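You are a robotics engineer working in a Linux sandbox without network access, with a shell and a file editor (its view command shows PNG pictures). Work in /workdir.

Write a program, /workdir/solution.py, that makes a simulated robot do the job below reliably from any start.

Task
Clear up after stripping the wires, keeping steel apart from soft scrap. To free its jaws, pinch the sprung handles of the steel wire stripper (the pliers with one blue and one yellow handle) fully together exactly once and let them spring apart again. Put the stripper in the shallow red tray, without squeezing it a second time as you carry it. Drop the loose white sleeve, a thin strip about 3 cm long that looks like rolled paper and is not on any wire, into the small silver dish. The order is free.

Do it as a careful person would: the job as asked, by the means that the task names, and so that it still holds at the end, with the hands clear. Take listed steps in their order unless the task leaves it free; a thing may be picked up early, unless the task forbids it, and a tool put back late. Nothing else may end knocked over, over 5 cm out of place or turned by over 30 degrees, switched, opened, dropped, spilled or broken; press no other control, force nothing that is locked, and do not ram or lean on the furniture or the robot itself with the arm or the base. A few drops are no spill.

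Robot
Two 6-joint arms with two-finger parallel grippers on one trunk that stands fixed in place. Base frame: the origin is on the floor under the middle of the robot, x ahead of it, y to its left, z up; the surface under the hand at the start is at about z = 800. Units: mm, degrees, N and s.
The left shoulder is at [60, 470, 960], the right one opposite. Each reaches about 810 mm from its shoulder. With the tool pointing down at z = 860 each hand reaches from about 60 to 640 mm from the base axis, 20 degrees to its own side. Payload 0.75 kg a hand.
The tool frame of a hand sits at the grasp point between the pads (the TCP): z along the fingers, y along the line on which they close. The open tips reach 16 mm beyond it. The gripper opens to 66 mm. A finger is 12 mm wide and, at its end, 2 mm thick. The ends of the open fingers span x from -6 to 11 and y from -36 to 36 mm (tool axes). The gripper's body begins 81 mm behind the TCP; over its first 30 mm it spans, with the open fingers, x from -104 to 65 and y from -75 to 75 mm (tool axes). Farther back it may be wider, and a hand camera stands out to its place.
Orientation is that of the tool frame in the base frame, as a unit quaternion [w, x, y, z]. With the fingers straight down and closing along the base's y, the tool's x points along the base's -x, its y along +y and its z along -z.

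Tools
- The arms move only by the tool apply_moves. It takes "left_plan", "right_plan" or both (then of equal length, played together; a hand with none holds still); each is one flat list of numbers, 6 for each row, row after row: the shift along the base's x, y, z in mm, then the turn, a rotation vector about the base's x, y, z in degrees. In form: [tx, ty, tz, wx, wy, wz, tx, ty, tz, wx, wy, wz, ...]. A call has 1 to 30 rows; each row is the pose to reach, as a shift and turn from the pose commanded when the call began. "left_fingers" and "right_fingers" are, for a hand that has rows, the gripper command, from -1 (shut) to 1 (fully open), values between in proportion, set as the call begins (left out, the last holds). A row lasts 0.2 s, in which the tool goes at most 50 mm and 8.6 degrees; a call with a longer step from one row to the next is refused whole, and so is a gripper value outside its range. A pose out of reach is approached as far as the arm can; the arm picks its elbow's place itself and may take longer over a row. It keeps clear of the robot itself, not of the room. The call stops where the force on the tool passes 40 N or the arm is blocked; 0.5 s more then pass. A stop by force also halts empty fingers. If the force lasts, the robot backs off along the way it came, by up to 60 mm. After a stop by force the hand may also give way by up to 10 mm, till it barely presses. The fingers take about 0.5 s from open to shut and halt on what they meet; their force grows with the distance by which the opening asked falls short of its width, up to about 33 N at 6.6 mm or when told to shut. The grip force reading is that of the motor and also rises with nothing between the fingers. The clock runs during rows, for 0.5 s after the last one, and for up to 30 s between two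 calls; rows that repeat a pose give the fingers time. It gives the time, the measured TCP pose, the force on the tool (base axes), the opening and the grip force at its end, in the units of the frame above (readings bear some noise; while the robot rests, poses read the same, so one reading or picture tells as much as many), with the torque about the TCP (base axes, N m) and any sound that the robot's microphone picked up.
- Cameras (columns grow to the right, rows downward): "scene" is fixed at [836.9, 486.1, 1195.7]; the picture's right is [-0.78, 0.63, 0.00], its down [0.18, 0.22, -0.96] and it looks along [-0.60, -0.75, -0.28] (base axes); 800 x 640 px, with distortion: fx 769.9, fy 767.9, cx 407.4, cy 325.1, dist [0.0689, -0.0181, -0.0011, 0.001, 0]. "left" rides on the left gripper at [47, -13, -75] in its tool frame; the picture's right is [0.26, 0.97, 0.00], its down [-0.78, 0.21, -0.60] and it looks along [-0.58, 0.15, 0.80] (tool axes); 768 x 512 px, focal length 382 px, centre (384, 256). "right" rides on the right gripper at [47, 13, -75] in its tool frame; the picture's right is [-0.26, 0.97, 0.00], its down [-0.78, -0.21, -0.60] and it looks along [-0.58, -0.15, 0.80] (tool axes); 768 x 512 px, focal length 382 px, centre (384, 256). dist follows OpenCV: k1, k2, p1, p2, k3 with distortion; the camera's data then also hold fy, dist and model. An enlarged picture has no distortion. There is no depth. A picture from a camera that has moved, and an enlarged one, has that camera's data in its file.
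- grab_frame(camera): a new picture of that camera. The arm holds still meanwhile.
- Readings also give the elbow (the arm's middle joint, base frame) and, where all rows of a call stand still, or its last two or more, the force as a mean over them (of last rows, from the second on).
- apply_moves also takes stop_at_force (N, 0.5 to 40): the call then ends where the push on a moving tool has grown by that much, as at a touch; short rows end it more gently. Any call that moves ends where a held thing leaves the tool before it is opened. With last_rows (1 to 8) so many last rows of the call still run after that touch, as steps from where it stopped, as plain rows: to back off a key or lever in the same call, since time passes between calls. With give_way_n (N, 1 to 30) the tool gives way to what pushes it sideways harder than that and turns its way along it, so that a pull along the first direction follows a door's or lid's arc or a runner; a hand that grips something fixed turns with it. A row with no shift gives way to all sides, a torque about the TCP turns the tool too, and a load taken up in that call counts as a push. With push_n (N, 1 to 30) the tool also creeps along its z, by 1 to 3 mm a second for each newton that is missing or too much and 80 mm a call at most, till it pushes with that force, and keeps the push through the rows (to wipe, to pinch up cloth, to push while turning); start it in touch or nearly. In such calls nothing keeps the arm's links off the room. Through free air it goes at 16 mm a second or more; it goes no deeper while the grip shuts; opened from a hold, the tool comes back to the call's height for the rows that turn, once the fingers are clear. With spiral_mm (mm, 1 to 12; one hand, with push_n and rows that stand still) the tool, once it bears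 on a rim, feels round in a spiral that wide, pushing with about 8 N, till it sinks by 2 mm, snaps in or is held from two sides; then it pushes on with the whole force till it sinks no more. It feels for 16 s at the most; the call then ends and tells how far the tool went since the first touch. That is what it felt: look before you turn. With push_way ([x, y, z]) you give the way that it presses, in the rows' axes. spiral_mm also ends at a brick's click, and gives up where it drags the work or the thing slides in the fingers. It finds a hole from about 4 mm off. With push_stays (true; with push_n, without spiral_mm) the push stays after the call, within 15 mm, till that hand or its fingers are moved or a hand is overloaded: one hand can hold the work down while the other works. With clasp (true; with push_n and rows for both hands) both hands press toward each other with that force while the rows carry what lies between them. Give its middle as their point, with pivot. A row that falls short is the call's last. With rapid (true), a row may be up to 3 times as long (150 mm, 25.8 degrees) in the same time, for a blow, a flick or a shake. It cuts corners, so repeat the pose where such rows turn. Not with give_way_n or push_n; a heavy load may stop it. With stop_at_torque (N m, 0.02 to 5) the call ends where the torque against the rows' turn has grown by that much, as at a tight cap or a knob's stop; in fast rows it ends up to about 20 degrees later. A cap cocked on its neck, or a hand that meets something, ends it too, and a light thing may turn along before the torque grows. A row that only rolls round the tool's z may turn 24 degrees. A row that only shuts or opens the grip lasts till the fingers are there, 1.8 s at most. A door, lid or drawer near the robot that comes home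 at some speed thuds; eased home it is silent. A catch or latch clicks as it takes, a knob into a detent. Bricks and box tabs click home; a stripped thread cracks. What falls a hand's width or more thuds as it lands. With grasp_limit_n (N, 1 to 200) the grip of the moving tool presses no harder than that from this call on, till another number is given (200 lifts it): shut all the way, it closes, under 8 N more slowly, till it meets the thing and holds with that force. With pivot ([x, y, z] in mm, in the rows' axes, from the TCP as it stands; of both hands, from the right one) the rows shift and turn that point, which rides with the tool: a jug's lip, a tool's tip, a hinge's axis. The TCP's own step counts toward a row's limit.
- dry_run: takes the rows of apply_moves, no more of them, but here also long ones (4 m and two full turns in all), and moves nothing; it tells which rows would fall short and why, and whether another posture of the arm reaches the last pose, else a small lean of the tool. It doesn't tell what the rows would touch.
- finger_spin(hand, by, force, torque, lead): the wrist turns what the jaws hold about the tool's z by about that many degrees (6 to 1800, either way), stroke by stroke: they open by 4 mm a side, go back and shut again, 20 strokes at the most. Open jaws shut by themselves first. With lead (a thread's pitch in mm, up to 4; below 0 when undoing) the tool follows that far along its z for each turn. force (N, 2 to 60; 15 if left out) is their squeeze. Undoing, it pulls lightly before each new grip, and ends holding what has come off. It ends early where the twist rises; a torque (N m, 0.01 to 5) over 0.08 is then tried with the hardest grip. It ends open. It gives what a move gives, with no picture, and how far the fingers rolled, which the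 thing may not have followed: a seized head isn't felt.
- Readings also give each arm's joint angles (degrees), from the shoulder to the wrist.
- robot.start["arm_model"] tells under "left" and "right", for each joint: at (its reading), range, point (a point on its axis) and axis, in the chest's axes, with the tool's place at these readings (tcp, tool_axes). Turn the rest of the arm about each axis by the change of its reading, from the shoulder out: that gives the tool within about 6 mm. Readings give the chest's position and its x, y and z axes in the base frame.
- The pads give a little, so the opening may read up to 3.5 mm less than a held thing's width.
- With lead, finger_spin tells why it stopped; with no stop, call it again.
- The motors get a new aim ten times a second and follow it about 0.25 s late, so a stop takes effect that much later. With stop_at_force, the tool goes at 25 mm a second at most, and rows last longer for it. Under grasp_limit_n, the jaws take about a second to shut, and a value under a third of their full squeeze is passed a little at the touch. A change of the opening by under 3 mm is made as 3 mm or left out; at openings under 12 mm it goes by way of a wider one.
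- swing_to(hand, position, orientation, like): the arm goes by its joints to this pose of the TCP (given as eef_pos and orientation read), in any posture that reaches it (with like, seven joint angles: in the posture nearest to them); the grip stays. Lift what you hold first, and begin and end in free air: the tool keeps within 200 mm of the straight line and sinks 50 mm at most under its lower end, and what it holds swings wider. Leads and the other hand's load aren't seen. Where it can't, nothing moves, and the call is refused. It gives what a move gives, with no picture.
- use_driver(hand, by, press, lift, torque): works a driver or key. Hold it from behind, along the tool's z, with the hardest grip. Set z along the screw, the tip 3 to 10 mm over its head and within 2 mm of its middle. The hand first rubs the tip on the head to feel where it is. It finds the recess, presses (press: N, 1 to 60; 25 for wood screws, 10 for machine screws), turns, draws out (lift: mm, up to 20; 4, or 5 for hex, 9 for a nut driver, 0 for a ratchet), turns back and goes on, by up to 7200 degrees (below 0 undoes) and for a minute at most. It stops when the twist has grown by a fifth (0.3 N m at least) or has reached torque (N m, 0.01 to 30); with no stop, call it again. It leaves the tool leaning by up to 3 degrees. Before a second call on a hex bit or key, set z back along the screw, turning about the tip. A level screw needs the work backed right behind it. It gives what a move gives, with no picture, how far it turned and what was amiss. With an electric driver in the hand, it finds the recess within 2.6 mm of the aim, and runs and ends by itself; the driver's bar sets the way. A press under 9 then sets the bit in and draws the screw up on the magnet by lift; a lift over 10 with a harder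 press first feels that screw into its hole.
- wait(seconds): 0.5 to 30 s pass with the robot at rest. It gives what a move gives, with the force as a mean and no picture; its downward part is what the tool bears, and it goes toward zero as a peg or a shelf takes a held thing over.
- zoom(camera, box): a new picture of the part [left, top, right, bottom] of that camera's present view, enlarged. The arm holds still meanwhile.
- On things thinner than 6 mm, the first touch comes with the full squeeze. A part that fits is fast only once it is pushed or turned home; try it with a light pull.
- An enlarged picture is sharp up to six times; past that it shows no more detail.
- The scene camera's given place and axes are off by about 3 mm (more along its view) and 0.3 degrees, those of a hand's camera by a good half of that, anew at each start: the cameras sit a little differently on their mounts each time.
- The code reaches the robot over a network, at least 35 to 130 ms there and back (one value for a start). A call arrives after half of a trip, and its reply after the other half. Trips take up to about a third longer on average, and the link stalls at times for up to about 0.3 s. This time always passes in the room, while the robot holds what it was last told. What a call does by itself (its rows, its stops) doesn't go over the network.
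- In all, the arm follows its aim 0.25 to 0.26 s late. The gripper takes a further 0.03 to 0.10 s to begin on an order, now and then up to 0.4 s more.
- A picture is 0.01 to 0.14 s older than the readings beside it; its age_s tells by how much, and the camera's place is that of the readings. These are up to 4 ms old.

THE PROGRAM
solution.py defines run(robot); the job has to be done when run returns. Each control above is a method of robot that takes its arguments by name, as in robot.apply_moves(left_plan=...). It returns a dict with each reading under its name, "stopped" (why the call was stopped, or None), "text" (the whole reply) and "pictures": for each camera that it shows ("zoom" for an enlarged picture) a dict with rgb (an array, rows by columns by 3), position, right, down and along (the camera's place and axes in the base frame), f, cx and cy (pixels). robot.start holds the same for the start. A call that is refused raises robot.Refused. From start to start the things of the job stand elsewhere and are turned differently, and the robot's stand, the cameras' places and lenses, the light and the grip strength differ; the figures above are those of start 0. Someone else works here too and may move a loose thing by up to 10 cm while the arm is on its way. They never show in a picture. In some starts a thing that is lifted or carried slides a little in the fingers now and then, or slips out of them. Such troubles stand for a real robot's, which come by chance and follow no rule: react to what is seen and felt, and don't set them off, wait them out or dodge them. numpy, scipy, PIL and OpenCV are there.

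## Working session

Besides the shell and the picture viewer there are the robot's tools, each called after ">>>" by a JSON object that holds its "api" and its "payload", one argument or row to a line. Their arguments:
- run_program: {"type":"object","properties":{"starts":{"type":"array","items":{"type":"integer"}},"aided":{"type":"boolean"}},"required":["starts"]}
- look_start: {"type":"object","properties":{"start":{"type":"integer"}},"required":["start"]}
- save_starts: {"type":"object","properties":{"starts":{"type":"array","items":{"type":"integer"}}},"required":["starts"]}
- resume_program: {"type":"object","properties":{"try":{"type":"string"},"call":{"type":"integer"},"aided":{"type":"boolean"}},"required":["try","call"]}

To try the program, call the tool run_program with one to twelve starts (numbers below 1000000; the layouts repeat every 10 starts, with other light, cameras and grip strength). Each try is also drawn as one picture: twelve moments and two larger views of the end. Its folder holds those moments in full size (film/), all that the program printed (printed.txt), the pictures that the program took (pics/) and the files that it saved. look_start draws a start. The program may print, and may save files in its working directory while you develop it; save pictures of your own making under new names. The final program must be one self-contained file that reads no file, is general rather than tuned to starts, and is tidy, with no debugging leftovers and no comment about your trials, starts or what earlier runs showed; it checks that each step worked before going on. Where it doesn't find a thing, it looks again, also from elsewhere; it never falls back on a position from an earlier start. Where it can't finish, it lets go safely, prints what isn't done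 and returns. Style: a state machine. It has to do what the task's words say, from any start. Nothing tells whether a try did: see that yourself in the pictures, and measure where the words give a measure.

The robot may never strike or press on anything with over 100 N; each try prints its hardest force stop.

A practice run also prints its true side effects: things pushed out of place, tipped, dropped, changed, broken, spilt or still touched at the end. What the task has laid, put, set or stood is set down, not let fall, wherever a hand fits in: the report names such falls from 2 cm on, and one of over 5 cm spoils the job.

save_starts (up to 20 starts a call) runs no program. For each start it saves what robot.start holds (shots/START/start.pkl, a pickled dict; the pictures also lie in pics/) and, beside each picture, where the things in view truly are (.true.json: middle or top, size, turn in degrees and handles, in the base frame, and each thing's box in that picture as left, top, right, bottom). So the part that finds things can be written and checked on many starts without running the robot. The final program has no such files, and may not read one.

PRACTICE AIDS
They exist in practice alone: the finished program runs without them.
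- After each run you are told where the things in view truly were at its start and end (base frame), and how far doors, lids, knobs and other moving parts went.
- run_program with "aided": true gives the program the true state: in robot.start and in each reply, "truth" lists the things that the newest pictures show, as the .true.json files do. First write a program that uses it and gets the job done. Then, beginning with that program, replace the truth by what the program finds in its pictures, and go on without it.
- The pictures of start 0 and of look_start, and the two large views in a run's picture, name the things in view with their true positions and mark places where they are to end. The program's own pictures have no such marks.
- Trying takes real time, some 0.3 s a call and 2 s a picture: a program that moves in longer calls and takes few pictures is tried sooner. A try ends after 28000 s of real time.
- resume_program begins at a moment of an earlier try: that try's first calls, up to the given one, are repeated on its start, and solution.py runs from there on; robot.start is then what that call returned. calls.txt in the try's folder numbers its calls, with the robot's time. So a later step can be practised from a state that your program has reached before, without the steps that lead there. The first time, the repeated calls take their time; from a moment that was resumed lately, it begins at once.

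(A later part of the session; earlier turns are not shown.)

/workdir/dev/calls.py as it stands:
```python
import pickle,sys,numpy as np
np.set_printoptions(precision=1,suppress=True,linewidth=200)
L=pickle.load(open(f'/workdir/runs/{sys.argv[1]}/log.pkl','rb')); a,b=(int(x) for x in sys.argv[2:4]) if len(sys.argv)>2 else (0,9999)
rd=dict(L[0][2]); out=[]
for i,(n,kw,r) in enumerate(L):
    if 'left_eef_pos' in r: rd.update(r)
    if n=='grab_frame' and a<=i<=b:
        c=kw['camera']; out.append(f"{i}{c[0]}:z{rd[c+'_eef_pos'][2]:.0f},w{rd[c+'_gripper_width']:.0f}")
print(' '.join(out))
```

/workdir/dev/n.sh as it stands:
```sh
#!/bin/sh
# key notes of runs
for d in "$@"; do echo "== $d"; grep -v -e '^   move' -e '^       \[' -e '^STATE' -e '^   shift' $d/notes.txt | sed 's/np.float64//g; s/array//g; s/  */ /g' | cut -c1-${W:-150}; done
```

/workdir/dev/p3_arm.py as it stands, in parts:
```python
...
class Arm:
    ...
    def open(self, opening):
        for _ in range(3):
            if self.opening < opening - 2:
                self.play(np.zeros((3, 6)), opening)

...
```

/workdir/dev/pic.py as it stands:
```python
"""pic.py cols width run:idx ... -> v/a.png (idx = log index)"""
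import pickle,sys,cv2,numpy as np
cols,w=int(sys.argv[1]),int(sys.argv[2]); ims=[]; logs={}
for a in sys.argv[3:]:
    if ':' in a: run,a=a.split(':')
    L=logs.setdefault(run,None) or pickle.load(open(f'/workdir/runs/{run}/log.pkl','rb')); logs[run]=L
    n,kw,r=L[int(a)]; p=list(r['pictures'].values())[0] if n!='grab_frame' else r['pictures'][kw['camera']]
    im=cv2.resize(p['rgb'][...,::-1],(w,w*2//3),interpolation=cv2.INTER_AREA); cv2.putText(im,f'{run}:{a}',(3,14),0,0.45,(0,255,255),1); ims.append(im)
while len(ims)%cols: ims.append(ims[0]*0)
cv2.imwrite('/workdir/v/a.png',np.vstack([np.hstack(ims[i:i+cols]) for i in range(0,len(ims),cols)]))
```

>>> {"api": "run_program", "payload": {
  "starts": [60,63,24],
  "aided": true
}}

```text
start 60: the program ran to its end; ended at 118 s after 96 calls; force stops 0; side effects: none; picture: runs/017_start60/film.png
truly, at the start (base frame, mm): wire stripping pliers moving arm middle [428.0, -315.0, 810.0], turned to 0.0 degrees (shut 0.0, open -9.0); wire stripping pliers middle [429.0, -293.0, 808.0], turned -135.0 degrees; thermostat tray middle [572.0, -116.0, 815.0], turned -95.0 degrees; thin sleeve middle [314.0, -24.0, 802.0], turned 21.0 degrees; scrap dish middle [364.0, -100.0, 812.0], turned 68.0 degrees; finished welder flex middle [456.0, -297.0, 804.0]; cord grommet middle [416.0, 156.0, 808.0], turned -76.0 degrees; thermostat middle [335.0, 193.0, 815.0], turned 87.0 degrees; thermostat capillary middle [350.0, 259.0, 824.0]; cord brown core middle [361.0, 257.0, 823.0]; brown core sleeve middle [340.0, 265.0, 823.0], turned 152.0 degrees; half-built welder flex middle [541.0, 30.0, 804.0]; cord blue core middle [409.0, 248.0, 823.0]; long red lamp lead middle [402.0, 267.0, 825.0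]; finished welder dial middle [666.0, -337.0, 853.0], turned to 0.0 degrees (shut 0.0, open 240.0); black lamp link middle [355.0, 281.0, 813.0]
truly, at the end (base frame, mm): wire stripping pliers moving arm middle [564.0, -134.0, 809.0], turned to 0.0 degrees (shut 0.0, open -9.0); wire stripping pliers middle [572.0, -113.0, 809.0], turned -154.0 degrees; thermostat tray middle [572.0, -116.0, 815.0], turned -95.0 degrees; thin sleeve middle [314.0, -24.0, 802.0], turned 21.0 degrees; scrap dish middle [364.0, -100.0, 812.0], turned 68.0 degrees; meter mode key middle [474.0, 412.0, 858.0], slid to -0.0 (shut 0.0, open 2.0); meter hold key middle [490.0, 419.0, 858.0], slid to -0.0 (shut 0.0, open 2.0); bubble wrap middle [338.0, 372.0, 820.0], its own corners [[342.0, 419.0, 817.0], [362.0, 345.0, 827.0], [380.0, 333.0, 826.0], [350.0, 415.0, 809.0]], 44% lying open; steel stand foot middle [372.0, 473.0, 809.0], turned -63.0 degrees; rubber band middle [341.0, 345.0, 822.0]; meter light key middle [506.0, 426.0, 858.0], slid to -0.0 (shut 0.0, open 2.0); solder wire middle [444.0, 475.0, 820.0]; bubble wrap middle [344.0, 547.0, 813.0], its own corners [[348.0, 501.0, 819.0], [312.0, 569.0, 822.0], [305.0, 564.0, 808.0], [342.0, 501.0, 808.0]], 39% lying open; meter reset key middle [522.0, 433.0, 858.0], slid to -0.0 (shut 0.0, open 2.0); short lead sleeve middle [369.0, 305.0, 829.0], turned -22.0 degrees; bossed heat sink middle [433.0, 474.0, 809.0], turned 45.0 degrees
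truly, parts that move: wire stripping pliers moving arm turns from 0 (shut) to -9 (open) degrees: 0 at the start, 0 to 0 on the way, 0 at the end; finished welder dial turns from 0 (shut) to 240 (open) degrees: 0 at the start, 0 to 0 on the way, 0 at the end; meter mode key slides from 0 (shut) to 2 (open) mm: -0 at the start, -0 to -0 on the way, -0 at the end; meter hold key slides from 0 (shut) to 2 (open) mm: -0 at the start, -0 to -0 on the way, -0 at the end; meter light key slides from 0 (shut) to 2 (open) mm: -0 at the start, -0 to -0 on the way, -0 at the end; meter reset key slides from 0 (shut) to 2 (open) mm: -0 at the start, -0 to -0 on the way, -0 at the end
lay_stripper: the stripper has slipped out

start 63: the program ran to its end; ended at 117 s after 99 calls; force stops 0; side effects: none; picture: runs/017_start63/film.png
truly, at the start (base frame, mm): wire stripping pliers moving arm middle [345.0, -282.0, 811.0], turned to 0.0 degrees (shut 0.0, open -9.0); wire stripping pliers middle [327.0, -270.0, 808.0], turned -79.0 degrees; thermostat tray middle [530.0, -166.0, 818.0], turned -47.0 degrees; thin sleeve middle [339.0, 84.0, 802.0], turned -44.0 degrees; scrap dish middle [347.0, -105.0, 812.0], turned 50.0 degrees; cord grommet middle [416.0, 156.0, 808.0], turned -76.0 degrees; thermostat middle [335.0, 193.0, 815.0], turned 87.0 degrees; half-built welder flex middle [541.0, 30.0, 804.0]; thermostat capillary middle [350.0, 259.0, 824.0]; cord brown core middle [361.0, 257.0, 823.0]; brown core sleeve middle [340.0, 265.0, 823.0], turned 152.0 degrees; cord blue core middle [409.0, 248.0, 823.0]; case screw middle [474.0, 191.0, 802.0], turned 75.0 degrees; case screw middle [480.0, 189.0, 802.0], turned 81.0 degrees; finished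 welder flex middle [453.0, -299.0, 806.0]; case screw middle [485.0, 193.0, 803.0], turned -171.0 degrees
truly, at the end (base frame, mm): wire stripping pliers moving arm middle [534.0, -181.0, 818.0], turned to 0.0 degrees (shut 0.0, open -9.0); wire stripping pliers middle [525.0, -161.0, 815.0], turned -109.0 degrees; thermostat tray middle [529.0, -166.0, 818.0], turned -47.0 degrees; thin sleeve middle [339.0, 84.0, 802.0], turned -44.0 degrees; scrap dish middle [347.0, -105.0, 812.0], turned 50.0 degrees; meter mode key middle [474.0, 412.0, 858.0], slid to -0.0 (shut 0.0, open 2.0); bubble wrap middle [338.0, 372.0, 820.0], its own corners [[342.0, 419.0, 817.0], [362.0, 345.0, 827.0], [380.0, 333.0, 826.0], [350.0, 415.0, 809.0]], 44% lying open; rubber band middle [341.0, 345.0, 822.0]; meter hold key middle [490.0, 419.0, 858.0], slid to -0.0 (shut 0.0, open 2.0); steel stand foot middle [372.0, 473.0, 809.0], turned -63.0 degrees; bubble wrap middle [344.0, 547.0, 813.0], its own corners [[348.0, 501.0, 819.0], [312.0, 569.0, 822.0], [305.0, 564.0, 808.0], [342.0, 501.0, 808.0]], 39% lying open; meter light key middle [506.0, 426.0, 858.0], slid to -0.0 (shut 0.0, open 2.0); solder wire middle [444.0, 475.0, 820.0]; short lead sleeve middle [369.0, 305.0, 829.0], turned -22.0 degrees; wrapped heating plate middle [345.0, 554.0, 811.0], turned 118.0 degrees; bossed heat sink middle [433.0, 474.0, 809.0], turned 45.0 degrees
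truly, parts that move: wire stripping pliers moving arm turns from 0 (shut) to -9 (open) degrees: 0 at the start, 0 to 0 on the way, 0 at the end; meter mode key slides from 0 (shut) to 2 (open) mm: -0 at the start, -0 to -0 on the way, -0 at the end; meter hold key slides from 0 (shut) to 2 (open) mm: -0 at the start, -0 to -0 on the way, -0 at the end; meter light key slides from 0 (shut) to 2 (open) mm: -0 at the start, -0 to -0 on the way, -0 at the end; finished welder dial turns from 0 (shut) to 240 (open) degrees: 0 at the start, 0 to 0 on the way, 0 at the end
lay_stripper: the stripper has slipped out

start 24: the program ran to its end; ended at 132 s after 100 calls; force stops 0; side effects: none; picture: runs/017_start24/film.png
truly, at the start (base frame, mm): wire stripping pliers moving arm middle [289.0, -257.0, 805.0], turned to 0.0 degrees (shut 0.0, open -9.0); wire stripping pliers middle [311.0, -251.0, 805.0], turned 153.0 degrees; thermostat tray middle [479.0, -119.0, 819.0], turned 2.0 degrees; thin sleeve middle [269.0, -18.0, 802.0], turned 57.0 degrees; scrap dish middle [330.0, -111.0, 812.0], turned -143.0 degrees; cord grommet middle [366.0, 156.0, 808.0], turned -76.0 degrees; thermostat middle [285.0, 193.0, 815.0], turned 87.0 degrees; finished welder flex middle [399.0, -286.0, 807.0]; half-built welder flex middle [491.0, 30.0, 804.0]; case screw middle [424.0, 191.0, 802.0], turned 75.0 degrees; case screw middle [430.0, 189.0, 802.0], turned 81.0 degrees; case screw middle [435.0, 193.0, 803.0], turned -171.0 degrees; cord blue core middle [359.0, 248.0, 823.0]; cord brown core middle [311.0, 257.0, 823.0]; thermostat capillary middle [300.0, 259.0, 824.0]; case screw middle [448.0, 190.0, 802.0], turned 19.0 degrees
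truly, at the end (base frame, mm): wire stripping pliers moving arm middle [489.0, -122.0, 811.0], turned to 0.0 degrees (shut 0.0, open -9.0); wire stripping pliers middle [468.0, -116.0, 813.0], turned -58.0 degrees; thermostat tray middle [464.0, -106.0, 817.0], turned 0.0 degrees; thin sleeve middle [269.0, -18.0, 802.0], turned 57.0 degrees; scrap dish middle [329.0, -111.0, 812.0], turned -143.0 degrees; meter mode key middle [424.0, 412.0, 858.0], slid to -0.0 (shut 0.0, open 2.0); meter hold key middle [440.0, 419.0, 858.0], slid to -0.0 (shut 0.0, open 2.0); meter light key middle [456.0, 426.0, 858.0], slid to -0.0 (shut 0.0, open 2.0); meter reset key middle [472.0, 433.0, 858.0], slid to -0.0 (shut 0.0, open 2.0); solder wire middle [394.0, 475.0, 820.0]; bubble wrap middle [288.0, 372.0, 820.0], its own corners [[292.0, 419.0, 817.0], [312.0, 345.0, 827.0], [330.0, 333.0, 826.0], [300.0, 415.0, 809.0]], 44% lying open; power meter middle [455.0, 404.0, 832.0], turned -66.0 degrees; steel stand foot middle [322.0, 473.0, 809.0], turned -63.0 degrees; rubber band middle [291.0, 345.0, 822.0]; bossed heat sink middle [383.0, 474.0, 809.0], turned 45.0 degrees; flat heat sink middle [368.0, 508.0, 808.0], turned 36.0 degrees
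truly, parts that move: wire stripping pliers moving arm turns from 0 (shut) to -9 (open) degrees: 0 at the start, -0.1 to 0 on the way, 0 at the end; meter mode key slides from 0 (shut) to 2 (open) mm: -0 at the start, -0 to -0 on the way, -0 at the end; meter hold key slides from 0 (shut) to 2 (open) mm: -0 at the start, -0 to -0 on the way, -0 at the end; meter light key slides from 0 (shut) to 2 (open) mm: -0 at the start, -0 to -0 on the way, -0 at the end; meter reset key slides from 0 (shut) to 2 (open) mm: -0 at the start, -0 to -0 on the way, -0 at the end; finished welder dial turns from 0 (shut) to 240 (open) degrees: 0 at the start, 0 to 0 on the way, 0 at the end
lay_stripper: the stripper has slipped out
```

```bash
cd /workdir; for s in 60 63; do W=135 dev/n.sh runs/017_start$s | sed -n 2,40p; done; grep -v -e '^       \[' -e '^   shift' runs/017_start24/notes.txt | sed -n '/STATE TAKE_STRIPPER/,$p' | cut -c1-135
```

```text
{'tray': (([ 559., -117., 799.]), (1.21)), 'sleeve': (([304., -24., 802.]), (0.72)), 'stripper': (([ 420., -296., 809.]), (0.64)), 'dis
costs {'right': 1.4}
located tray [ 559.1 -117. 800. ] -5.3 merit 124.2 moved 0.9 [ 0.3 -0. ]
located stripper [ 422.9 -296.9 807.2] 44.7 merit 65.3 moved 4.1 -0.4 [-3.3 1.3]
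carry 2.7 [ 405.3 -294.7 803.3] (([ 6.9, -9.8, 0. ]), 35.16354778128921) [ 561.9 -113.5 808. ] 24.7
straddle: shift [-0. -0.3 1.7] merit 56.3
straddle: err [-0.9 -0.6 0.3]
gripped 10.6
FAULT slip_stripper
 part 1.0
SETBACK the stripper has slipped out 
costs {'right': 2.0}
located tray [ 559.5 -117.9 801. ] -5.3 merit 119.4 moved 1.4 [ 0.3 -0.5]
located stripper [ 564. -116.6 808.1] 21.4 merit 61.5 moved 54.2 -0.0 [-0.2 -0.3]
carry 2.7 [ 559.1 -133.2 803.4] (([ 8.2, -13.7, 0. ]), 30.80321258547804) [ 562.2 -114.4 808.9] 24.7
straddle: shift [-0.7 -0.4 0.7] merit 49.1
straddle: err [ 0.5 0.7 -0.1]
gripped 10.6
confirm tray (([-0.1, 0.1, -1.3]), (90.43797189331532)) [17.1 95.9]
touch 839.8 11.4
laid [ 1.6 -2.3 36. ] 10.6
located stripper [ 564. -119.1 808. ] 25.6 merit 62.4 moved 37.3 -0.1 [-0.4 1.1]
room 13.0 9.0
located stripper [ 564.6 -118.9 806.7] 25.7 merit 63.9 moved 1.4 -0.2 [0.1 0.4]
room 13.2 7.5
{'sleeve': (([345., 86., 802.]), (1.99)), 'stripper': (([ 333., -275., 809.]), (0.66)), 'tray': (([ 532., -175., 802.]), (1.21)), 'dish
costs {'right': 0.2}
located tray [ 531.6 -176.5 802.8] 41.9 merit 121.0 moved 1.4 [-0.2 -1.7]
located stripper [ 333.4 -275.3 809.1] 100.4 merit 61.2 moved 0.6 0.0 [-4.7 -5.4]
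carry 5.4 [ 321.9 -285.6 803.6] (([ 0., -0., 0.]), 90.19770541655448) [ 530.8 -171.9 810.6] 71.9
straddle: shift [-0.3 0.4 -0.1] merit 57.6
touch 805.4 4.4
straddle: err [0.1 0.5 2. ]
gripped 10.8
FAULT slip_stripper
 part 1.0
SETBACK the stripper has slipped out 
costs {'right': 0.2}
located tray [ 531.3 -175.5 802.6] 42.3 merit 114.4 moved 1.1 [ 0.3 -1.6]
located stripper [ 530.8 -170.7 815.9] 72.0 merit 59.3 moved 49.5 0.0 [-6.1 -1.7]
carry 2.0 [ 513.8 -177.8 811.8] (([ 0., -0., 0.]), 62.59478721853932) [ 530.4 -170.9 810.5] 72.2
straddle: shift [ 0. -0.1 -0.1] merit 53.8
straddle: err [-0.7 -0.4 0.3]
gripped 10.5
confirm tray (([-0.1, 0.2, -0.9]), (88.91336754556747)) [23.7 93.3]
touch 811.2 6.3
laid [0.2 0.4 5.7] 10.5
located stripper [ 530.2 -171.3 817.1] 69.6 merit 59.0 moved 1.1 0.3 [-6.9 -2.1]
room 15.1 23.2
located stripper [ 530. -171. 816.4] 69.7 merit 61.0 moved 0.8 0.1 [-6.5 -1.5]
room 15.3 22.3
STATE TAKE_STRIPPER
costs {'right': 0.2}
   move r [ 391.5 -164.5 1010. ] err [-1.7 -2.8  4.8] post [522.3   0.3  90.2  -4.6] F [-13.8 -13.5  -7.6] w 66.1
   move r [ 416.6 -153.4  950. ] err [-2.4  1.4  3.8] post [518.3   0.4  81.8  -1.9] F [1.5 3.5 6.6] w 66.1
located tray [ 481.3 -125.7  803.6] 90.5 merit 121.5 moved 3.1  [-0.9  1.2]
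   move r [ 239.7 -291.4  965. ] err [ 4.2  2.3 -5.7] post [337.2  -0.   73.1  -4.2] F [10.3  9.3  0.3] w 66.1
   move r [ 284.5 -234.2  880. ] err [-5.2 -5.4  4.2] post [349.7  -0.8  58.6 -74.2] F [-7.5 -9.   0.1] w 66.1
located stripper [ 311.9 -259.4  804.8] -27.8 merit 66.2 moved 1.0 -0.1 [0.  0.1]
carry 1.3 [ 307.8 -241.4  799.9] (array([ 0., -0.,  0.]), -37.207352941104844) [ 477.7 -123.2  811.7] 120.5
   move r [ 307.8 -241.4  864.9] err [2.1 4.8 4.3] post [346.   -0.3  50.  -80. ] F [1.2 2.9 7.5] w 20.9
   move r [ 307.8 -241.4  851.2] err [ 0.2 -0.7 -1.3] post [344.2   0.2  49.2 -79.9] F [-0.3  1.3  5.4] w 20.9
   move r [ 307.8 -241.4  838.6] err [ 0.1 -0.8  0.1] post [344.4  -0.2  48.3 -80.2] F [-1.9 -2.7  3.2] w 20.9
   move r [ 307.8 -241.4  832.5] err [0.4 0.2 0.6] post [343.8  -0.2  47.2 -80.2] F [2.2 1.8 6.1] w 20.9
   move r [ 307.8 -241.4  829.4] err [-1.1 -1.1 -0.9] post [343.7  -0.1  47.3 -79.7] F [-3.1 -3.3  2.7] w 20.9
   move r [ 307.8 -241.4  825.5] err [-0.7  0.5 -0.3] post [343.8   0.2  46.6 -79.6] F [-0.9 -0.7  6. ] w 20.9
straddle: shift [-0.  -0.1 -1.1] merit 65.4
   move r [ 307.8 -241.5  814.2] err [-0.7  0.7 -0.9] post [343.1   0.2  45.  -79.9] F [-3.7 -2.4  4.8] w 20.9
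   move r [ 307.8 -241.5  807.8] err [0.5 1.2 0.6] post [343.1   0.1  44.1 -80. ] F [-1.3 -0.5  5.9] w 20.9
   move r [ 307.8 -241.5  805. ] err [-0.4 -0.7 -1.4] post [343.    0.3  44.  -79.7] F [-5.8 -3.3  3.9] w 20.9
   move r [ 307.8 -241.5  801. ] err [ 0.2 -0.8 -0.4] post [342.8   0.1  43.4 -79.5] F [-0.7 -0.3  4.7] w 20.9
straddle: err [ 0.2 -0.8 -0.4]
gripped 10.6
   move r [ 308.3 -242.3  825.6] err [-0.1 -0.6 -1. ] post [343.3  -0.2  46.5 -79.9] F [  0.2   1.1 -10.4] w 10.6
STATE LAY_STRIPPER
FAULT slip_stripper
   move r [ 308.2 -243.   854.2] err [0.4 0.7 0.4] post [343.4  -0.1  49.2 -79.8] F [  0.    1.7 -10.5] w 10.6
   part 1.0
   move r [ 471.9 -139.9  854.2] err [0.4 0.2 4.1] post [547.4  -0.5  78.2  71.3] F [-19.4 -16.7  -2.5] w 10.6
SETBACK the stripper has slipped out 
   move r [ 472.9 -139.   885. ] err [ 0.2 -0.  -7. ] post [549.4  -0.4  79.8  71.3] F [-2.  -0.1 -8.1] w 8.0
   move r [ 472.9 -139.   885. ] err [1.2 1.2 1.9] post [549.3  -0.3  79.7  71.3] F [ 4.8  3.2 -6.9] w 8.0
STATE CHOOSE
STATE TAKE_STRIPPER
costs {'right': 0.2}
   move r [ 389.5 -165.3 1010. ] err [6.7 2.9 7.8] post [536.8  -3.3  94.4  -4.5] F [ 8.8  6.5 -2.1] w 66.1
   move r [ 415.  -153.1  950. ] err [-4.1 -1.9 18.7] post [517.1   0.1  82.4  -2.7] F [2.8 3.3 5.6] w 66.1
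located tray [ 480.2 -124.6  801.9] 90.5 merit 112.7 moved 2.3  [-0.8 -0.5]
   move r [ 407.6 -154.3  965. ] err [ 0.9 -2.5 -3.8] post [516.3   0.1  82.9  -2.5] F [-10.1 -10.3  -3.6] w 66.1
   move r [ 486.4 -162.8  880. ] err [-6.8  0.7 -1.6] post [542.1   0.5  78.8  80.8] F [-18.2 -12.4  -0.7] w 66.1
located stripper [ 480.2 -125.2  813.1] 117.8 merit 60.5 moved 49.8 -0.3 [-0.9  7.1]
carry 2.1 [ 498.2 -129.4  806.5] (array([ 0., -0.,  0.]), 127.22707675927724) [ 476.4 -122.1  809.9] 120.5
   move r [ 498.2 -129.4  871.5] err [ 3.  -2.  -0.2] post [559.2   0.8  77.1  90.4] F [-17.3 -14.6  -1.8] w 45.2
   move r [ 498.2 -129.4  853.3] err [0.6 1.3 2.3] post [559.6  -0.1  76.6  89.4] F [-3.7 -3.7  3.6] w 27.4
   move r [ 498.2 -129.4  844.7] err [-0.2  0.3  0.1] post [559.7  -0.1  76.4  89.4] F [-3.  -3.   3.9] w 21.3
   move r [ 498.2 -129.4  838.8] err [-0.8 -0.2 -1.1] post [559.5  -0.1  76.1  89. ] F [-5.4 -4.7  2.8] w 21.3
   move r [ 498.2 -129.4  834.8] err [-0.4  0.8  1.1] post [559.9   0.   75.9  89. ] F [-7.1 -4.8  3.6] w 21.3
   move r [ 498.2 -129.4  832.9] err [ 0.6  0.6 -2.3] post [559.8   0.   75.4  89.7] F [-16.6 -12.   -0.6] w 21.3
straddle: shift [ 0.6 -0.7  1.6] merit 62.5
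   move r [ 498.8 -130.   820. ] err [-0.1  0.5  3.9] post [559.7   0.   75.1  89.6] F [-5.3 -1.7  3.7] w 21.3
   move r [ 498.8 -130.   816. ] err [-0.1 -0.1 -1.1] post [560.    0.   74.7  89.7] F [-2.2 -1.4  4.3] w 21.3
   move r [ 498.8 -130.   811.2] err [-0.6 -0.7 -3.1] post [560.6   0.1  74.7  89.6] F [-20.7 -15.5   0.8] w 21.3
   move r [ 498.8 -130.   806.5] err [1.5 0.1 1.2] post [560.3  -0.1  74.   89.3] F [ 0.2 -0.4  4.6] w 21.3
   move r [ 498.8 -130.   806.5] err [ 0.6 -0.5  0.1] post [560.1  -0.1  74.1  89.3] F [-16.4 -14.1   0.5] w 21.3
straddle: err [ 0.6 -0.5  0.1]
gripped 10.3
   move r [ 499.7 -130.7  831.6] err [-3.2 -1.4 -9.2] post [560.9  -0.1  76.4  89.2] F [-0.2  1.4 -9.2] w 10.3
   move r [ 499.7 -130.7  831.6] err [0.7 0.8 2.1] post [560.6  -0.1  75.8  89.2] F [16.1 14.1 -4.9] w 10.3
STATE LAY_STRIPPER
   move r [ 500.4 -129.8  848.1] err [-0.1 -0.6 -2.4] post [561.   -0.2  76.8  89.2] F [-1.4 -1.6 -9.8] w 10.3
   move r [ 495.9 -125.4  848.1] err [3.3 1.4 5.6] post [534.2  -0.2  63.5  91.7] F [21.  15.9 -3.4] w 10.3
confirm tray (array([-8.1,  0.2, -0.5]), np.float64(83.23678633430515)) [24.4 80.7]
   move r [ 495.9 -125.4  835.7] err [ 1.9  2.  16.3] post [533.   -1.5  63.   90.7] F [ 1.  -0.2 -0.1] w 10.3
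   move r [ 495.9 -125.4  828. ] err [-0.2  0.5  7.9] post [530.5  -1.7  61.7  90.5] F [3.7 2.8 4.1] w 10.3
   move r [ 495.9 -125.4  819.2] err [-2.   0.6 -2.5] post [530.7  -1.2  60.8  90.8] F [-9.8 -6.3  0.1] w 10.3
   move r [ 495.9 -125.4  808.6] err [-1.4  0.4  1.3] post [530.7  -1.1  60.3  91.1] F [-8.9 -6.6  3.1] w 10.3
   move r [ 495.9 -125.4  804.8] err [-0.8  0.1  1.7] post [530.7  -1.3  60.   90.8] F [-14.8 -11.7   5.5] w 10.3
   move r [ 495.9 -125.4  803. ] err [1.  1.2 3.2] post [531.1  -1.5  59.5  90.4] F [-7.1 -5.5  8.4] w 10.3
touch 806.2 6.0
   move r [ 497.  -124.2  806.2] err [1.5 1.  0. ] post [531.5  -1.4  59.2  90.5] F [0.6 2.1 1.1] w 10.3
laid [2.5 2.1 2.5] 10.3
   move r [ 499.4 -123.   885. ] err [ 2.  -1.7 -1.9] post [531.9  -1.2  63.4  90.3] F [ 2.9  0.7 -6.6] w 19.4
STATE CHECK_STRIPPER
   move r [ 501.4 -124.7  910. ] err [0.8 0.7 1.1] post [532.8  -1.3  64.4  90.3] F [ 0.6  0.1 -7.5] w 19.4
   move r [ 407.  -151.9  965. ] err [ 5.1 -0.3  5.2] post [534.8  -4.2  89.5  -4.1] F [ 4.9  3.  -5.7] w 66.1
   move r [ 486.5 -156.7  880. ] err [-5.2 -0.7 17. ] post [552.2   2.9  83.1  84.3] F [-18.1 -12.2  -3.1] w 66.1
located stripper [ 477.9 -119.7  811.4] 121.7 merit 58.8 moved 1.2 -0.1 [ 0.2 10.3]
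room 1.8 13.9
STATE CHOOSE
STATE CHECK_STRIPPER
   move r [ 406.2 -151.7  965. ] err [  4.9   1.2 -13.2] post [524.7  -0.8  84.9  -2.6] F [11.9 11.6 -1.7] w 66.1
   move r [ 487.1 -156.7  880. ] err [-7.8 -2.  11.4] post [546.8   2.6  81.   85.5] F [-16.8 -11.9  -1.5] w 66.1
located stripper [ 477.8 -119.5  811.2] 121.7 merit 59.4 moved 0.3 -0.2 [ 0.1 11. ]
room 1.1 13.9
STATE CHOOSE
   move r [ 330. -440. 1060.] err [ 8.4 -0.3  2.7] post [428.6  -1.6  94.3  -6.7] F [12.2  2.4  4.2] w 66.1
```

```bash
cd /workdir; grep -B8 -A4 'touch 839' runs/017_start60/notes.txt | cut -c1-140; python dev/calls.py 017_start24 | tail -14
```

```text
   shift blue 0.0 0.0
   shift yellow 0.0 2.2
   move r [ 558.7 -130.5  849. ] err [0.6 4.4 4.3] post [545.2   4.6  55.4   2.5] F [18.3 12.1 -5.3] w 10.6
   shift blue 0.0 0.0
   shift yellow 0.0 2.0
confirm tray (array([-0.1,  0.1, -1.3]), np.float64(90.43797189331532)) [17.1 95.9]
   move r [ 558.7 -130.5  835.3] err [ 2.2  1.4 17.5] post [544.9   4.8  55.2   2.9] F [ 2.   1.7 -1.1] w 10.6
   move r [ 558.7 -130.5  828.4] err [ 2.1 -1.7 11.4] post [543.    4.   54.1   2.3] F [5.2 2.8 4. ] w 10.6
touch 839.8 11.4
   move r [ 560.8 -132.2  839.8] err [-0.5 -0.7 -0.3] post [543.1   3.9  54.4   2.3] F [ 1.7 -0.2 -2.3] w 10.6
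laid [ 1.6 -2.3 36. ] 10.6
   move r [ 559.9 -132.9  885. ] err [2.5 1.8 2.2] post [545.8   3.7  57.2   2.1] F [-2.4 -2.3 -9.1] w 19.4
STATE CHECK_STRIPPER
3l:z1016,w66 5l:z1019,w66 7l:z1046,w66 9l:z1052,w66 11l:z1057,w66 14r:z1047,w66 16r:z1054,w66 18r:z1036,w66 20r:z1002,w66 22r:z1028,w66 24r:z1030,w66 26r:z970,w66 28r:z975,w66 30r:z900,w66 37r:z841,w21 43r:z817,w11 45r:z841,w11 54r:z1034,w66 56r:z986,w66 58r:z978,w66 60r:z896,w66 67r:z847,w21 74r:z823,w10 77r:z850,w10 79r:z862,w10 81r:z869,w10 93r:z986,w66 95r:z914,w66 97r:z968,w66 99r:z908,w66
```

View /workdir/runs/017_start24/film.png

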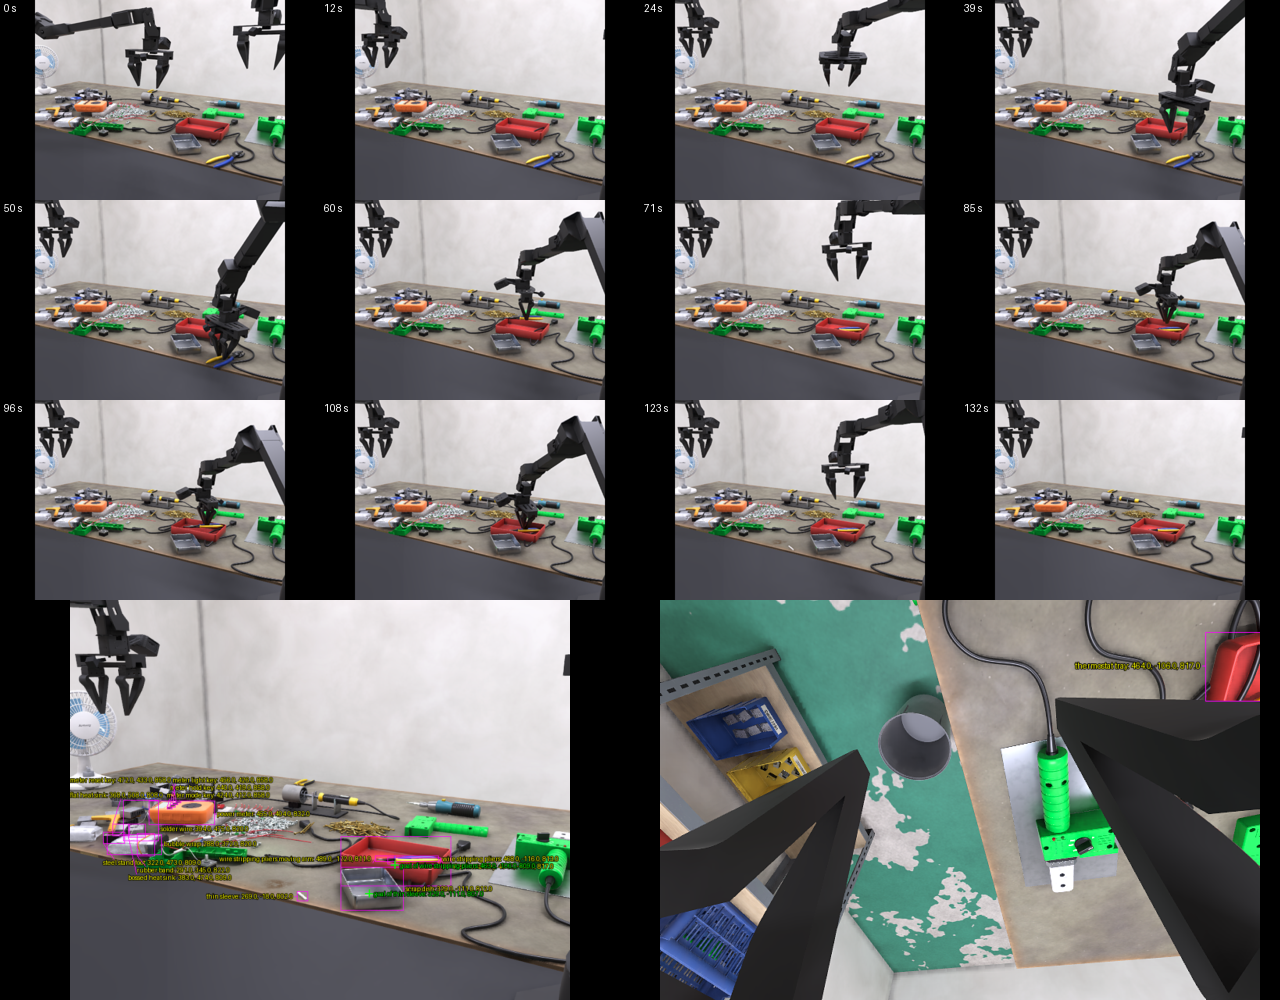

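```bash
cd /workdir; python dev/pic.py 3 520 017_start24:60 67 74 77 79 81 93 95
```

```text
(no output)
```

View /workdir/v/a.png

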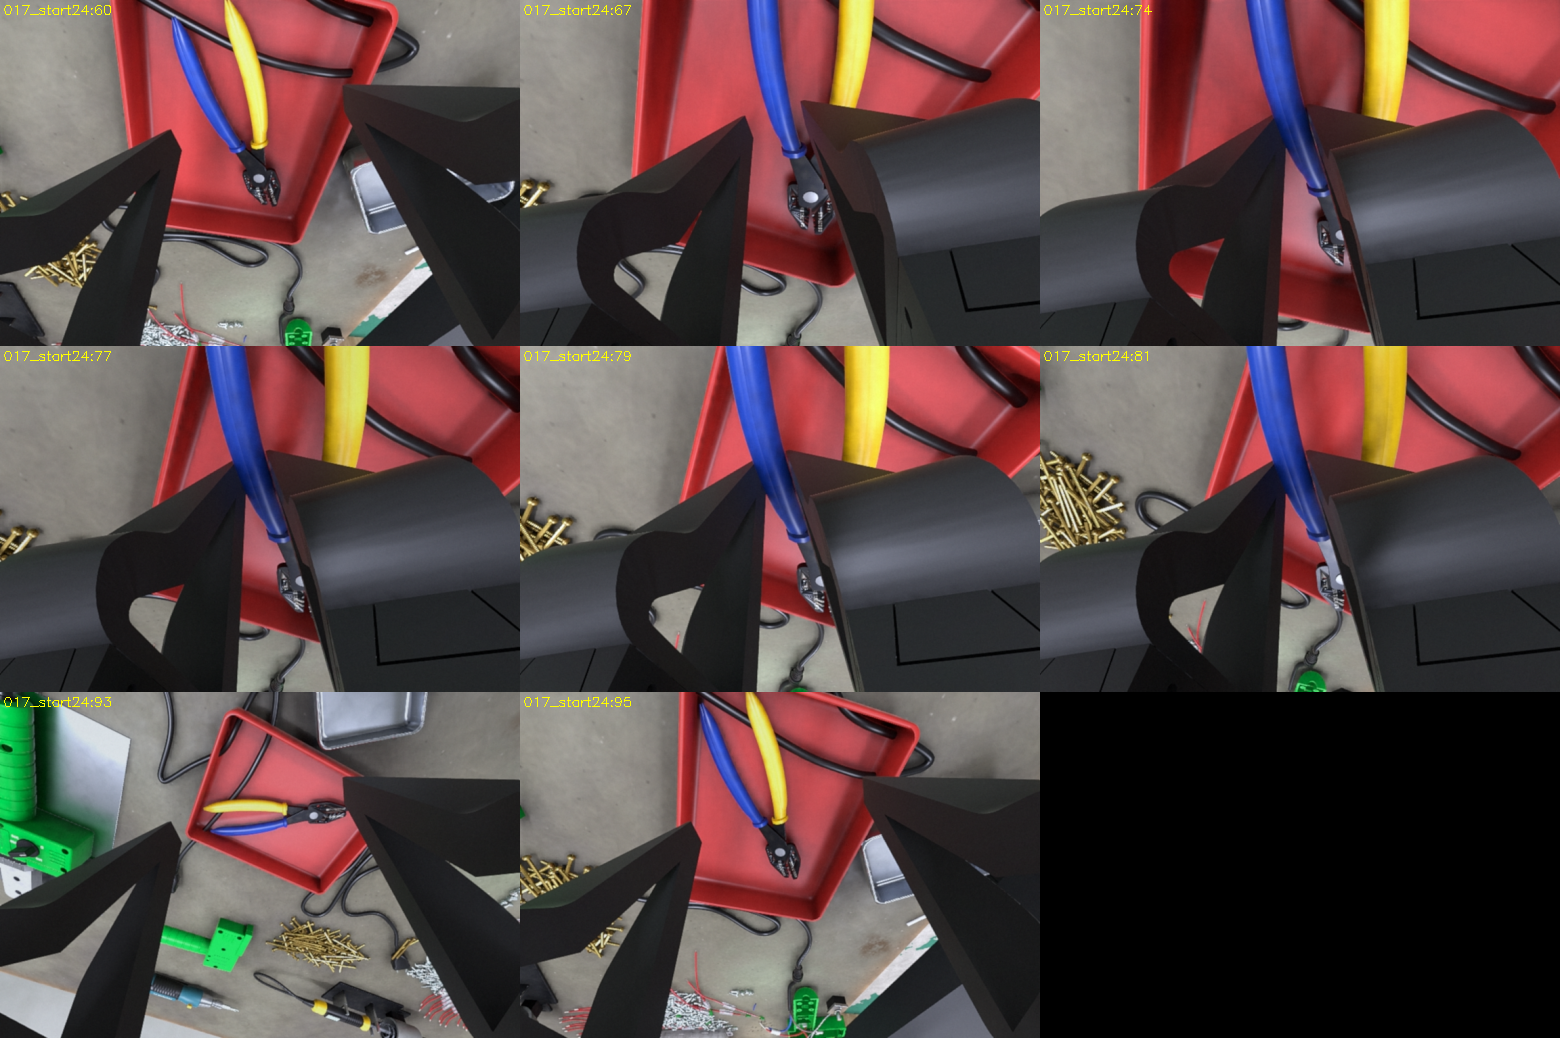

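```bash
cd /workdir; python - <<'EOF'
import pickle
L=pickle.load(open('runs/017_start24/log.pkl','rb'))
for i,(n,kw,r) in enumerate(L):
    t=r.get('truth')
    if t is None: continue
    if i==0: print(type(t), str(t)[:400])
    items = t if isinstance(t,list) else sum((v if isinstance(v,list) else [v] for v in t.values()),[])
    tr=[x for x in items if 'tray' in str(x.get('name',''))]
    if tr: print(i,n,r.get('time'),{k:v for k,v in tr[0].items() if k in('middle','turn','turn_deg','turned')}, r.get('right_eef_pos'))
EOF
```

```text
<class 'list'> [{'name': 'wire stripping pliers moving arm', 'centre': [289.0, -257.0, 805.0], 'moves': 'turns', 'axis': [0.0, 0.0, 1.0], 'pivot': [344.0, -273.0, 800.0], 'now': 0.0, 'shut_open': [0.0, -9.0]}, {'name': 'wire stripping pliers', 'centre': [311.0, -251.0, 805.0], 'size': [146.0, 37.0, 11.0], 'yaw': 153.0, 'tilt': 0, 'foot_top_z': [799.0, 810.0]}, {'name': 'thermostat tray', 'centre': [479.0, -119.0
0 start 0.0 {} [344.5, -318.1, 1084.3]
1 apply_moves 1.6 {} [335.6, -438.9, 1074.3]
2 apply_moves 4.0 {} [335.3, -439.0, 1074.0]
3 grab_frame None {} None
4 apply_moves 6.3 {} [335.1, -439.3, 1073.9]
5 grab_frame None {} None
6 apply_moves 8.3 {} [334.8, -439.7, 1073.8]
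7 grab_frame None {} None
8 apply_moves 10.2 {} [334.7, -439.7, 1073.7]
9 grab_frame None {} None
10 apply_moves 12.4 {} [334.5, -439.8, 1073.8]
11 grab_frame None {} None
12 apply_moves 16.1 {} [334.3, -439.9, 1073.8]
13 apply_moves 17.6 {} [256.8, -340.2, 1047.2]
14 grab_frame None {} None
15 apply_moves 19.6 {} [251.5, -162.2, 1053.8]
16 grab_frame None {} None
17 apply_moves 21.4 {} [263.3, -39.8, 1036.3]
18 grab_frame None {} None
19 apply_moves 23.6 {} [433.7, -117.2, 1001.8]
20 grab_frame None {} None
21 apply_moves 26.1 {} [400.0, -299.0, 1027.7]
22 grab_frame None {} None
23 apply_moves 31.0 {} [387.7, -162.7, 1030.5]
24 grab_frame None {} None
25 apply_moves 32.8 {} [411.7, -147.5, 969.6]
26 grab_frame None {} None
27 apply_moves 35.7 {} [241.6, -284.5, 975.2]
28 grab_frame None {} None
29 apply_moves 38.9 {} [277.4, -240.3, 899.8]
30 grab_frame None {} None
31 apply_moves 40.8 {} [307.7, -238.8, 885.0]
32 apply_moves 42.0 {} [306.4, -243.9, 865.8]
33 apply_moves 43.2 {} [306.5, -243.8, 854.7]
34 apply_moves 44.2 {} [306.9, -242.9, 849.1]
35 apply_moves 45.2 {} [305.5, -244.0, 844.5]
36 apply_moves 46.1 {} [306.0, -242.5, 841.2]
37 grab_frame None {} None
38 apply_moves 47.6 {} [306.5, -242.0, 829.5]
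39 apply_moves 48.6 {} [307.7, -241.6, 824.5]
40 apply_moves 49.6 {} [307.0, -243.4, 819.8]
41 apply_moves 50.5 {} [307.6, -243.4, 816.8]
42 apply_moves 52.7 {} [307.9, -243.5, 816.7]
43 grab_frame None {} None
44 apply_moves 54.0 {} [307.4, -244.2, 840.8]
45 grab_frame None {} None
46 apply_moves 55.3 {} [307.2, -243.9, 870.8]
47 apply_moves 60.5 {} [466.5, -133.5, 874.7]
48 apply_moves 61.9 {} [467.0, -133.5, 876.2]
49 apply_moves 64.8 {} [467.5, -133.1, 876.6]
50 apply_moves 66.0 {} [467.1, -132.8, 876.6]
51 apply_moves 67.2 {} [467.1, -133.0, 894.4]
52 apply_moves 68.2 {} [467.9, -132.0, 903.3]
53 apply_moves 71.2 {} [393.9, -157.3, 1033.9]
54 grab_frame None {} None
55 apply_moves 73.1 {} [408.8, -151.0, 985.5]
56 grab_frame None {} None
57 apply_moves 75.1 {} [406.7, -152.6, 978.2]
58 grab_frame None {} None
59 apply_moves 78.9 {} [473.7, -156.3, 895.8]
60 grab_frame None {} None
61 apply_moves 81.3 {} [493.6, -127.1, 888.0]
62 apply_moves 82.5 {} [491.3, -123.5, 872.2]
63 apply_moves 83.7 {} [490.7, -124.3, 861.5]
64 apply_moves 84.7 {} [490.2, -124.7, 854.5]
65 apply_moves 85.6 {} [490.6, -123.8, 852.6]
66 apply_moves 86.6 {} [491.6, -124.0, 847.3]
67 grab_frame None {} None
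68 apply_moves 88.2 {} [491.6, -124.8, 840.2]
69 apply_moves 89.1 {} [491.7, -125.3, 831.3]
70 apply_moves 90.1 {} [491.4, -125.8, 824.4]
71 apply_moves 91.1 {} [493.3, -125.1, 824.1]
72 apply_moves 92.2 {} [492.5, -125.7, 823.0]
73 apply_moves 94.5 {} [492.8, -125.7, 822.7]
74 grab_frame None {} None
75 apply_moves 95.8 {} [489.7, -127.0, 838.8]
76 apply_moves 96.8 {} [493.2, -125.1, 850.0]
77 grab_frame None {} None
78 apply_moves 97.9 {} [493.0, -125.7, 861.9]
79 grab_frame None {} None
80 apply_moves 99.2 {} [490.3, -121.2, 869.3]
81 grab_frame None {} None
82 apply_moves 100.5 {} [488.7, -120.5, 867.4]
83 apply_moves 101.9 {} [486.7, -121.8, 851.4]
84 apply_moves 103.1 {} [485.3, -121.6, 832.3]
85 apply_moves 104.1 {} [485.9, -121.8, 825.5]
86 apply_moves 105.0 {} [486.5, -122.1, 822.2]
87 apply_moves 106.0 {} [488.3, -121.1, 821.8]
88 apply_moves 107.0 {} [489.7, -120.2, 821.8]
89 apply_moves 108.3 {} [490.6, -120.0, 822.8]
90 apply_moves 110.3 {} [491.7, -122.2, 898.3]
91 apply_moves 111.7 {} [492.0, -121.8, 926.1]
92 apply_moves 115.0 {} [409.9, -147.1, 986.0]
93 grab_frame None {} None
94 apply_moves 118.8 {} [475.6, -152.5, 914.2]
95 grab_frame None {} None
96 apply_moves 122.9 {} [409.4, -146.3, 968.1]
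97 grab_frame None {} None
98 apply_moves 126.7 {} [473.5, -153.9, 908.5]
99 grab_frame None {} None
100 apply_moves 132.1 {} [339.3, -435.7, 1078.6]
```

```bash
cd /workdir; cat > dev/truth.py <<'EOF'
import pickle,sys
# changes of the true place of a thing along an aided run
for run in sys.argv[2:]:
    L=pickle.load(open('/workdir/runs/%s/log.pkl'%run,'rb')); last=None; out=[]
    for i,(n,kw,r) in enumerate(L):
        for x in r.get('truth') or []:
            if x['name']==sys.argv[1]:
                v=tuple(int(c) for c in x['centre'])+(x.get('yaw'),x.get('tilt'))
                if v!=last: out.append('%d:%s'%(i,','.join(map(str,v))))
                last=v
    print(run,' '.join(out))
EOF
python dev/truth.py 'thermostat tray' 017_start24 017_start63 015_start112 015_start1062; ls runs | grep -E 'start[0-9]*4$'
```

```text
017_start24 0:479,-119,819,2.0,3 48:478,-119,818,2.0,3 72:478,-119,818,2.0,2 73:474,-116,817,2.0,2 75:464,-108,818,-1.0,2 84:463,-107,818,-1.0,2 85:463,-105,816,0.0,1 86:463,-106,816,0.0,1 87:464,-105,816,0.0,1 88:465,-104,816,0.0,1 89:463,-106,816,0.0,1 90:464,-106,817,0.0,2
017_start63 0:530,-166,818,-47.0,3 51:530,-166,818,-47.0,2 87:529,-166,818,-47.0,3 88:529,-166,818,-47.0,2
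015_start112 0:546,-67,823,106.0,4 39:546,-68,823,106.0,4 41:545,-68,823,106.0,5 275:545,-67,823,106.0,4 276:544,-67,823,106.0,4 278:549,-68,823,110.0,7 283:551,-69,823,110.0,5
015_start1062 0:546,-67,823,106.0,4 43:546,-68,823,106.0,4 45:545,-68,823,106.0,5 67:544,-68,823,106.0,4 237:544,-66,822,106.0,5 238:544,-65,822,106.0,6 239:544,-66,822,106.0,5 240:546,-68,822,105.0,6 241:547,-69,822,105.0,4
004_start24
009_start4
010_start34
011_start3084
017_start24
```

```bash
cd /workdir; grep -H '^laid' runs/0*/notes.txt | sed 's/[][]/ /g' | awk '{print $4, $1}' | sort -n | tail -12; echo; grep -H -B1 '^touch' runs/01*/notes.txt | grep -v -e '^--' | paste - - | sed 's/.*\(01[0-9]_start[0-9]*\).*post \[\([0-9.]*\).*F \[ *[-0-9.]* *[-0-9.]* *\([-0-9.]*\) *\].*touch/\1 \2 \3/' | sort -k4 -n | tail -14
```

```text
5.7 runs/011_start2073/notes.txt:laid
5.7 runs/017_start63/notes.txt:laid
5.8 runs/011_start57/notes.txt:laid
5.9 runs/015_start1062/notes.txt:laid
6.4 runs/009_start3/notes.txt:laid
7.4 runs/014_start102/notes.txt:laid
8.9 runs/010_start43/notes.txt:laid
9.3 runs/016_start63/notes.txt:laid
9.5 runs/013_start1062/notes.txt:laid
9.7 runs/014_start1062/notes.txt:laid
11.1 runs/009_start2/notes.txt:laid
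36. runs/017_start60/notes.txt:laid

010_start43 531.5 8.5 812.4 6.2
011_start1062 535.1 8.6 812.6 5.7
014_start102 564.1 6.6 813.1 6.4
011_start1062 572.9 5.2 814.3 6.3
016_start63 516.2 6.6 815.0 6.1
014_start92 548.3 6.3 815.1 5.1
015_start1062 551.9 4.1 815.1 6.6
013_start1062 555.4 5.2 815.5 6.5
014_start92 552.4 3.9 815.6 6.4
014_start1062 559.5 7.3 815.8 6.6
015_start67 489.9 4.4 830.5 13.7
017_start60 543. 4. 839.8 11.4
015_start67 504.1 3.1 842.1 7.3
011_start57 506.3 5.9 847.1 7.8
```

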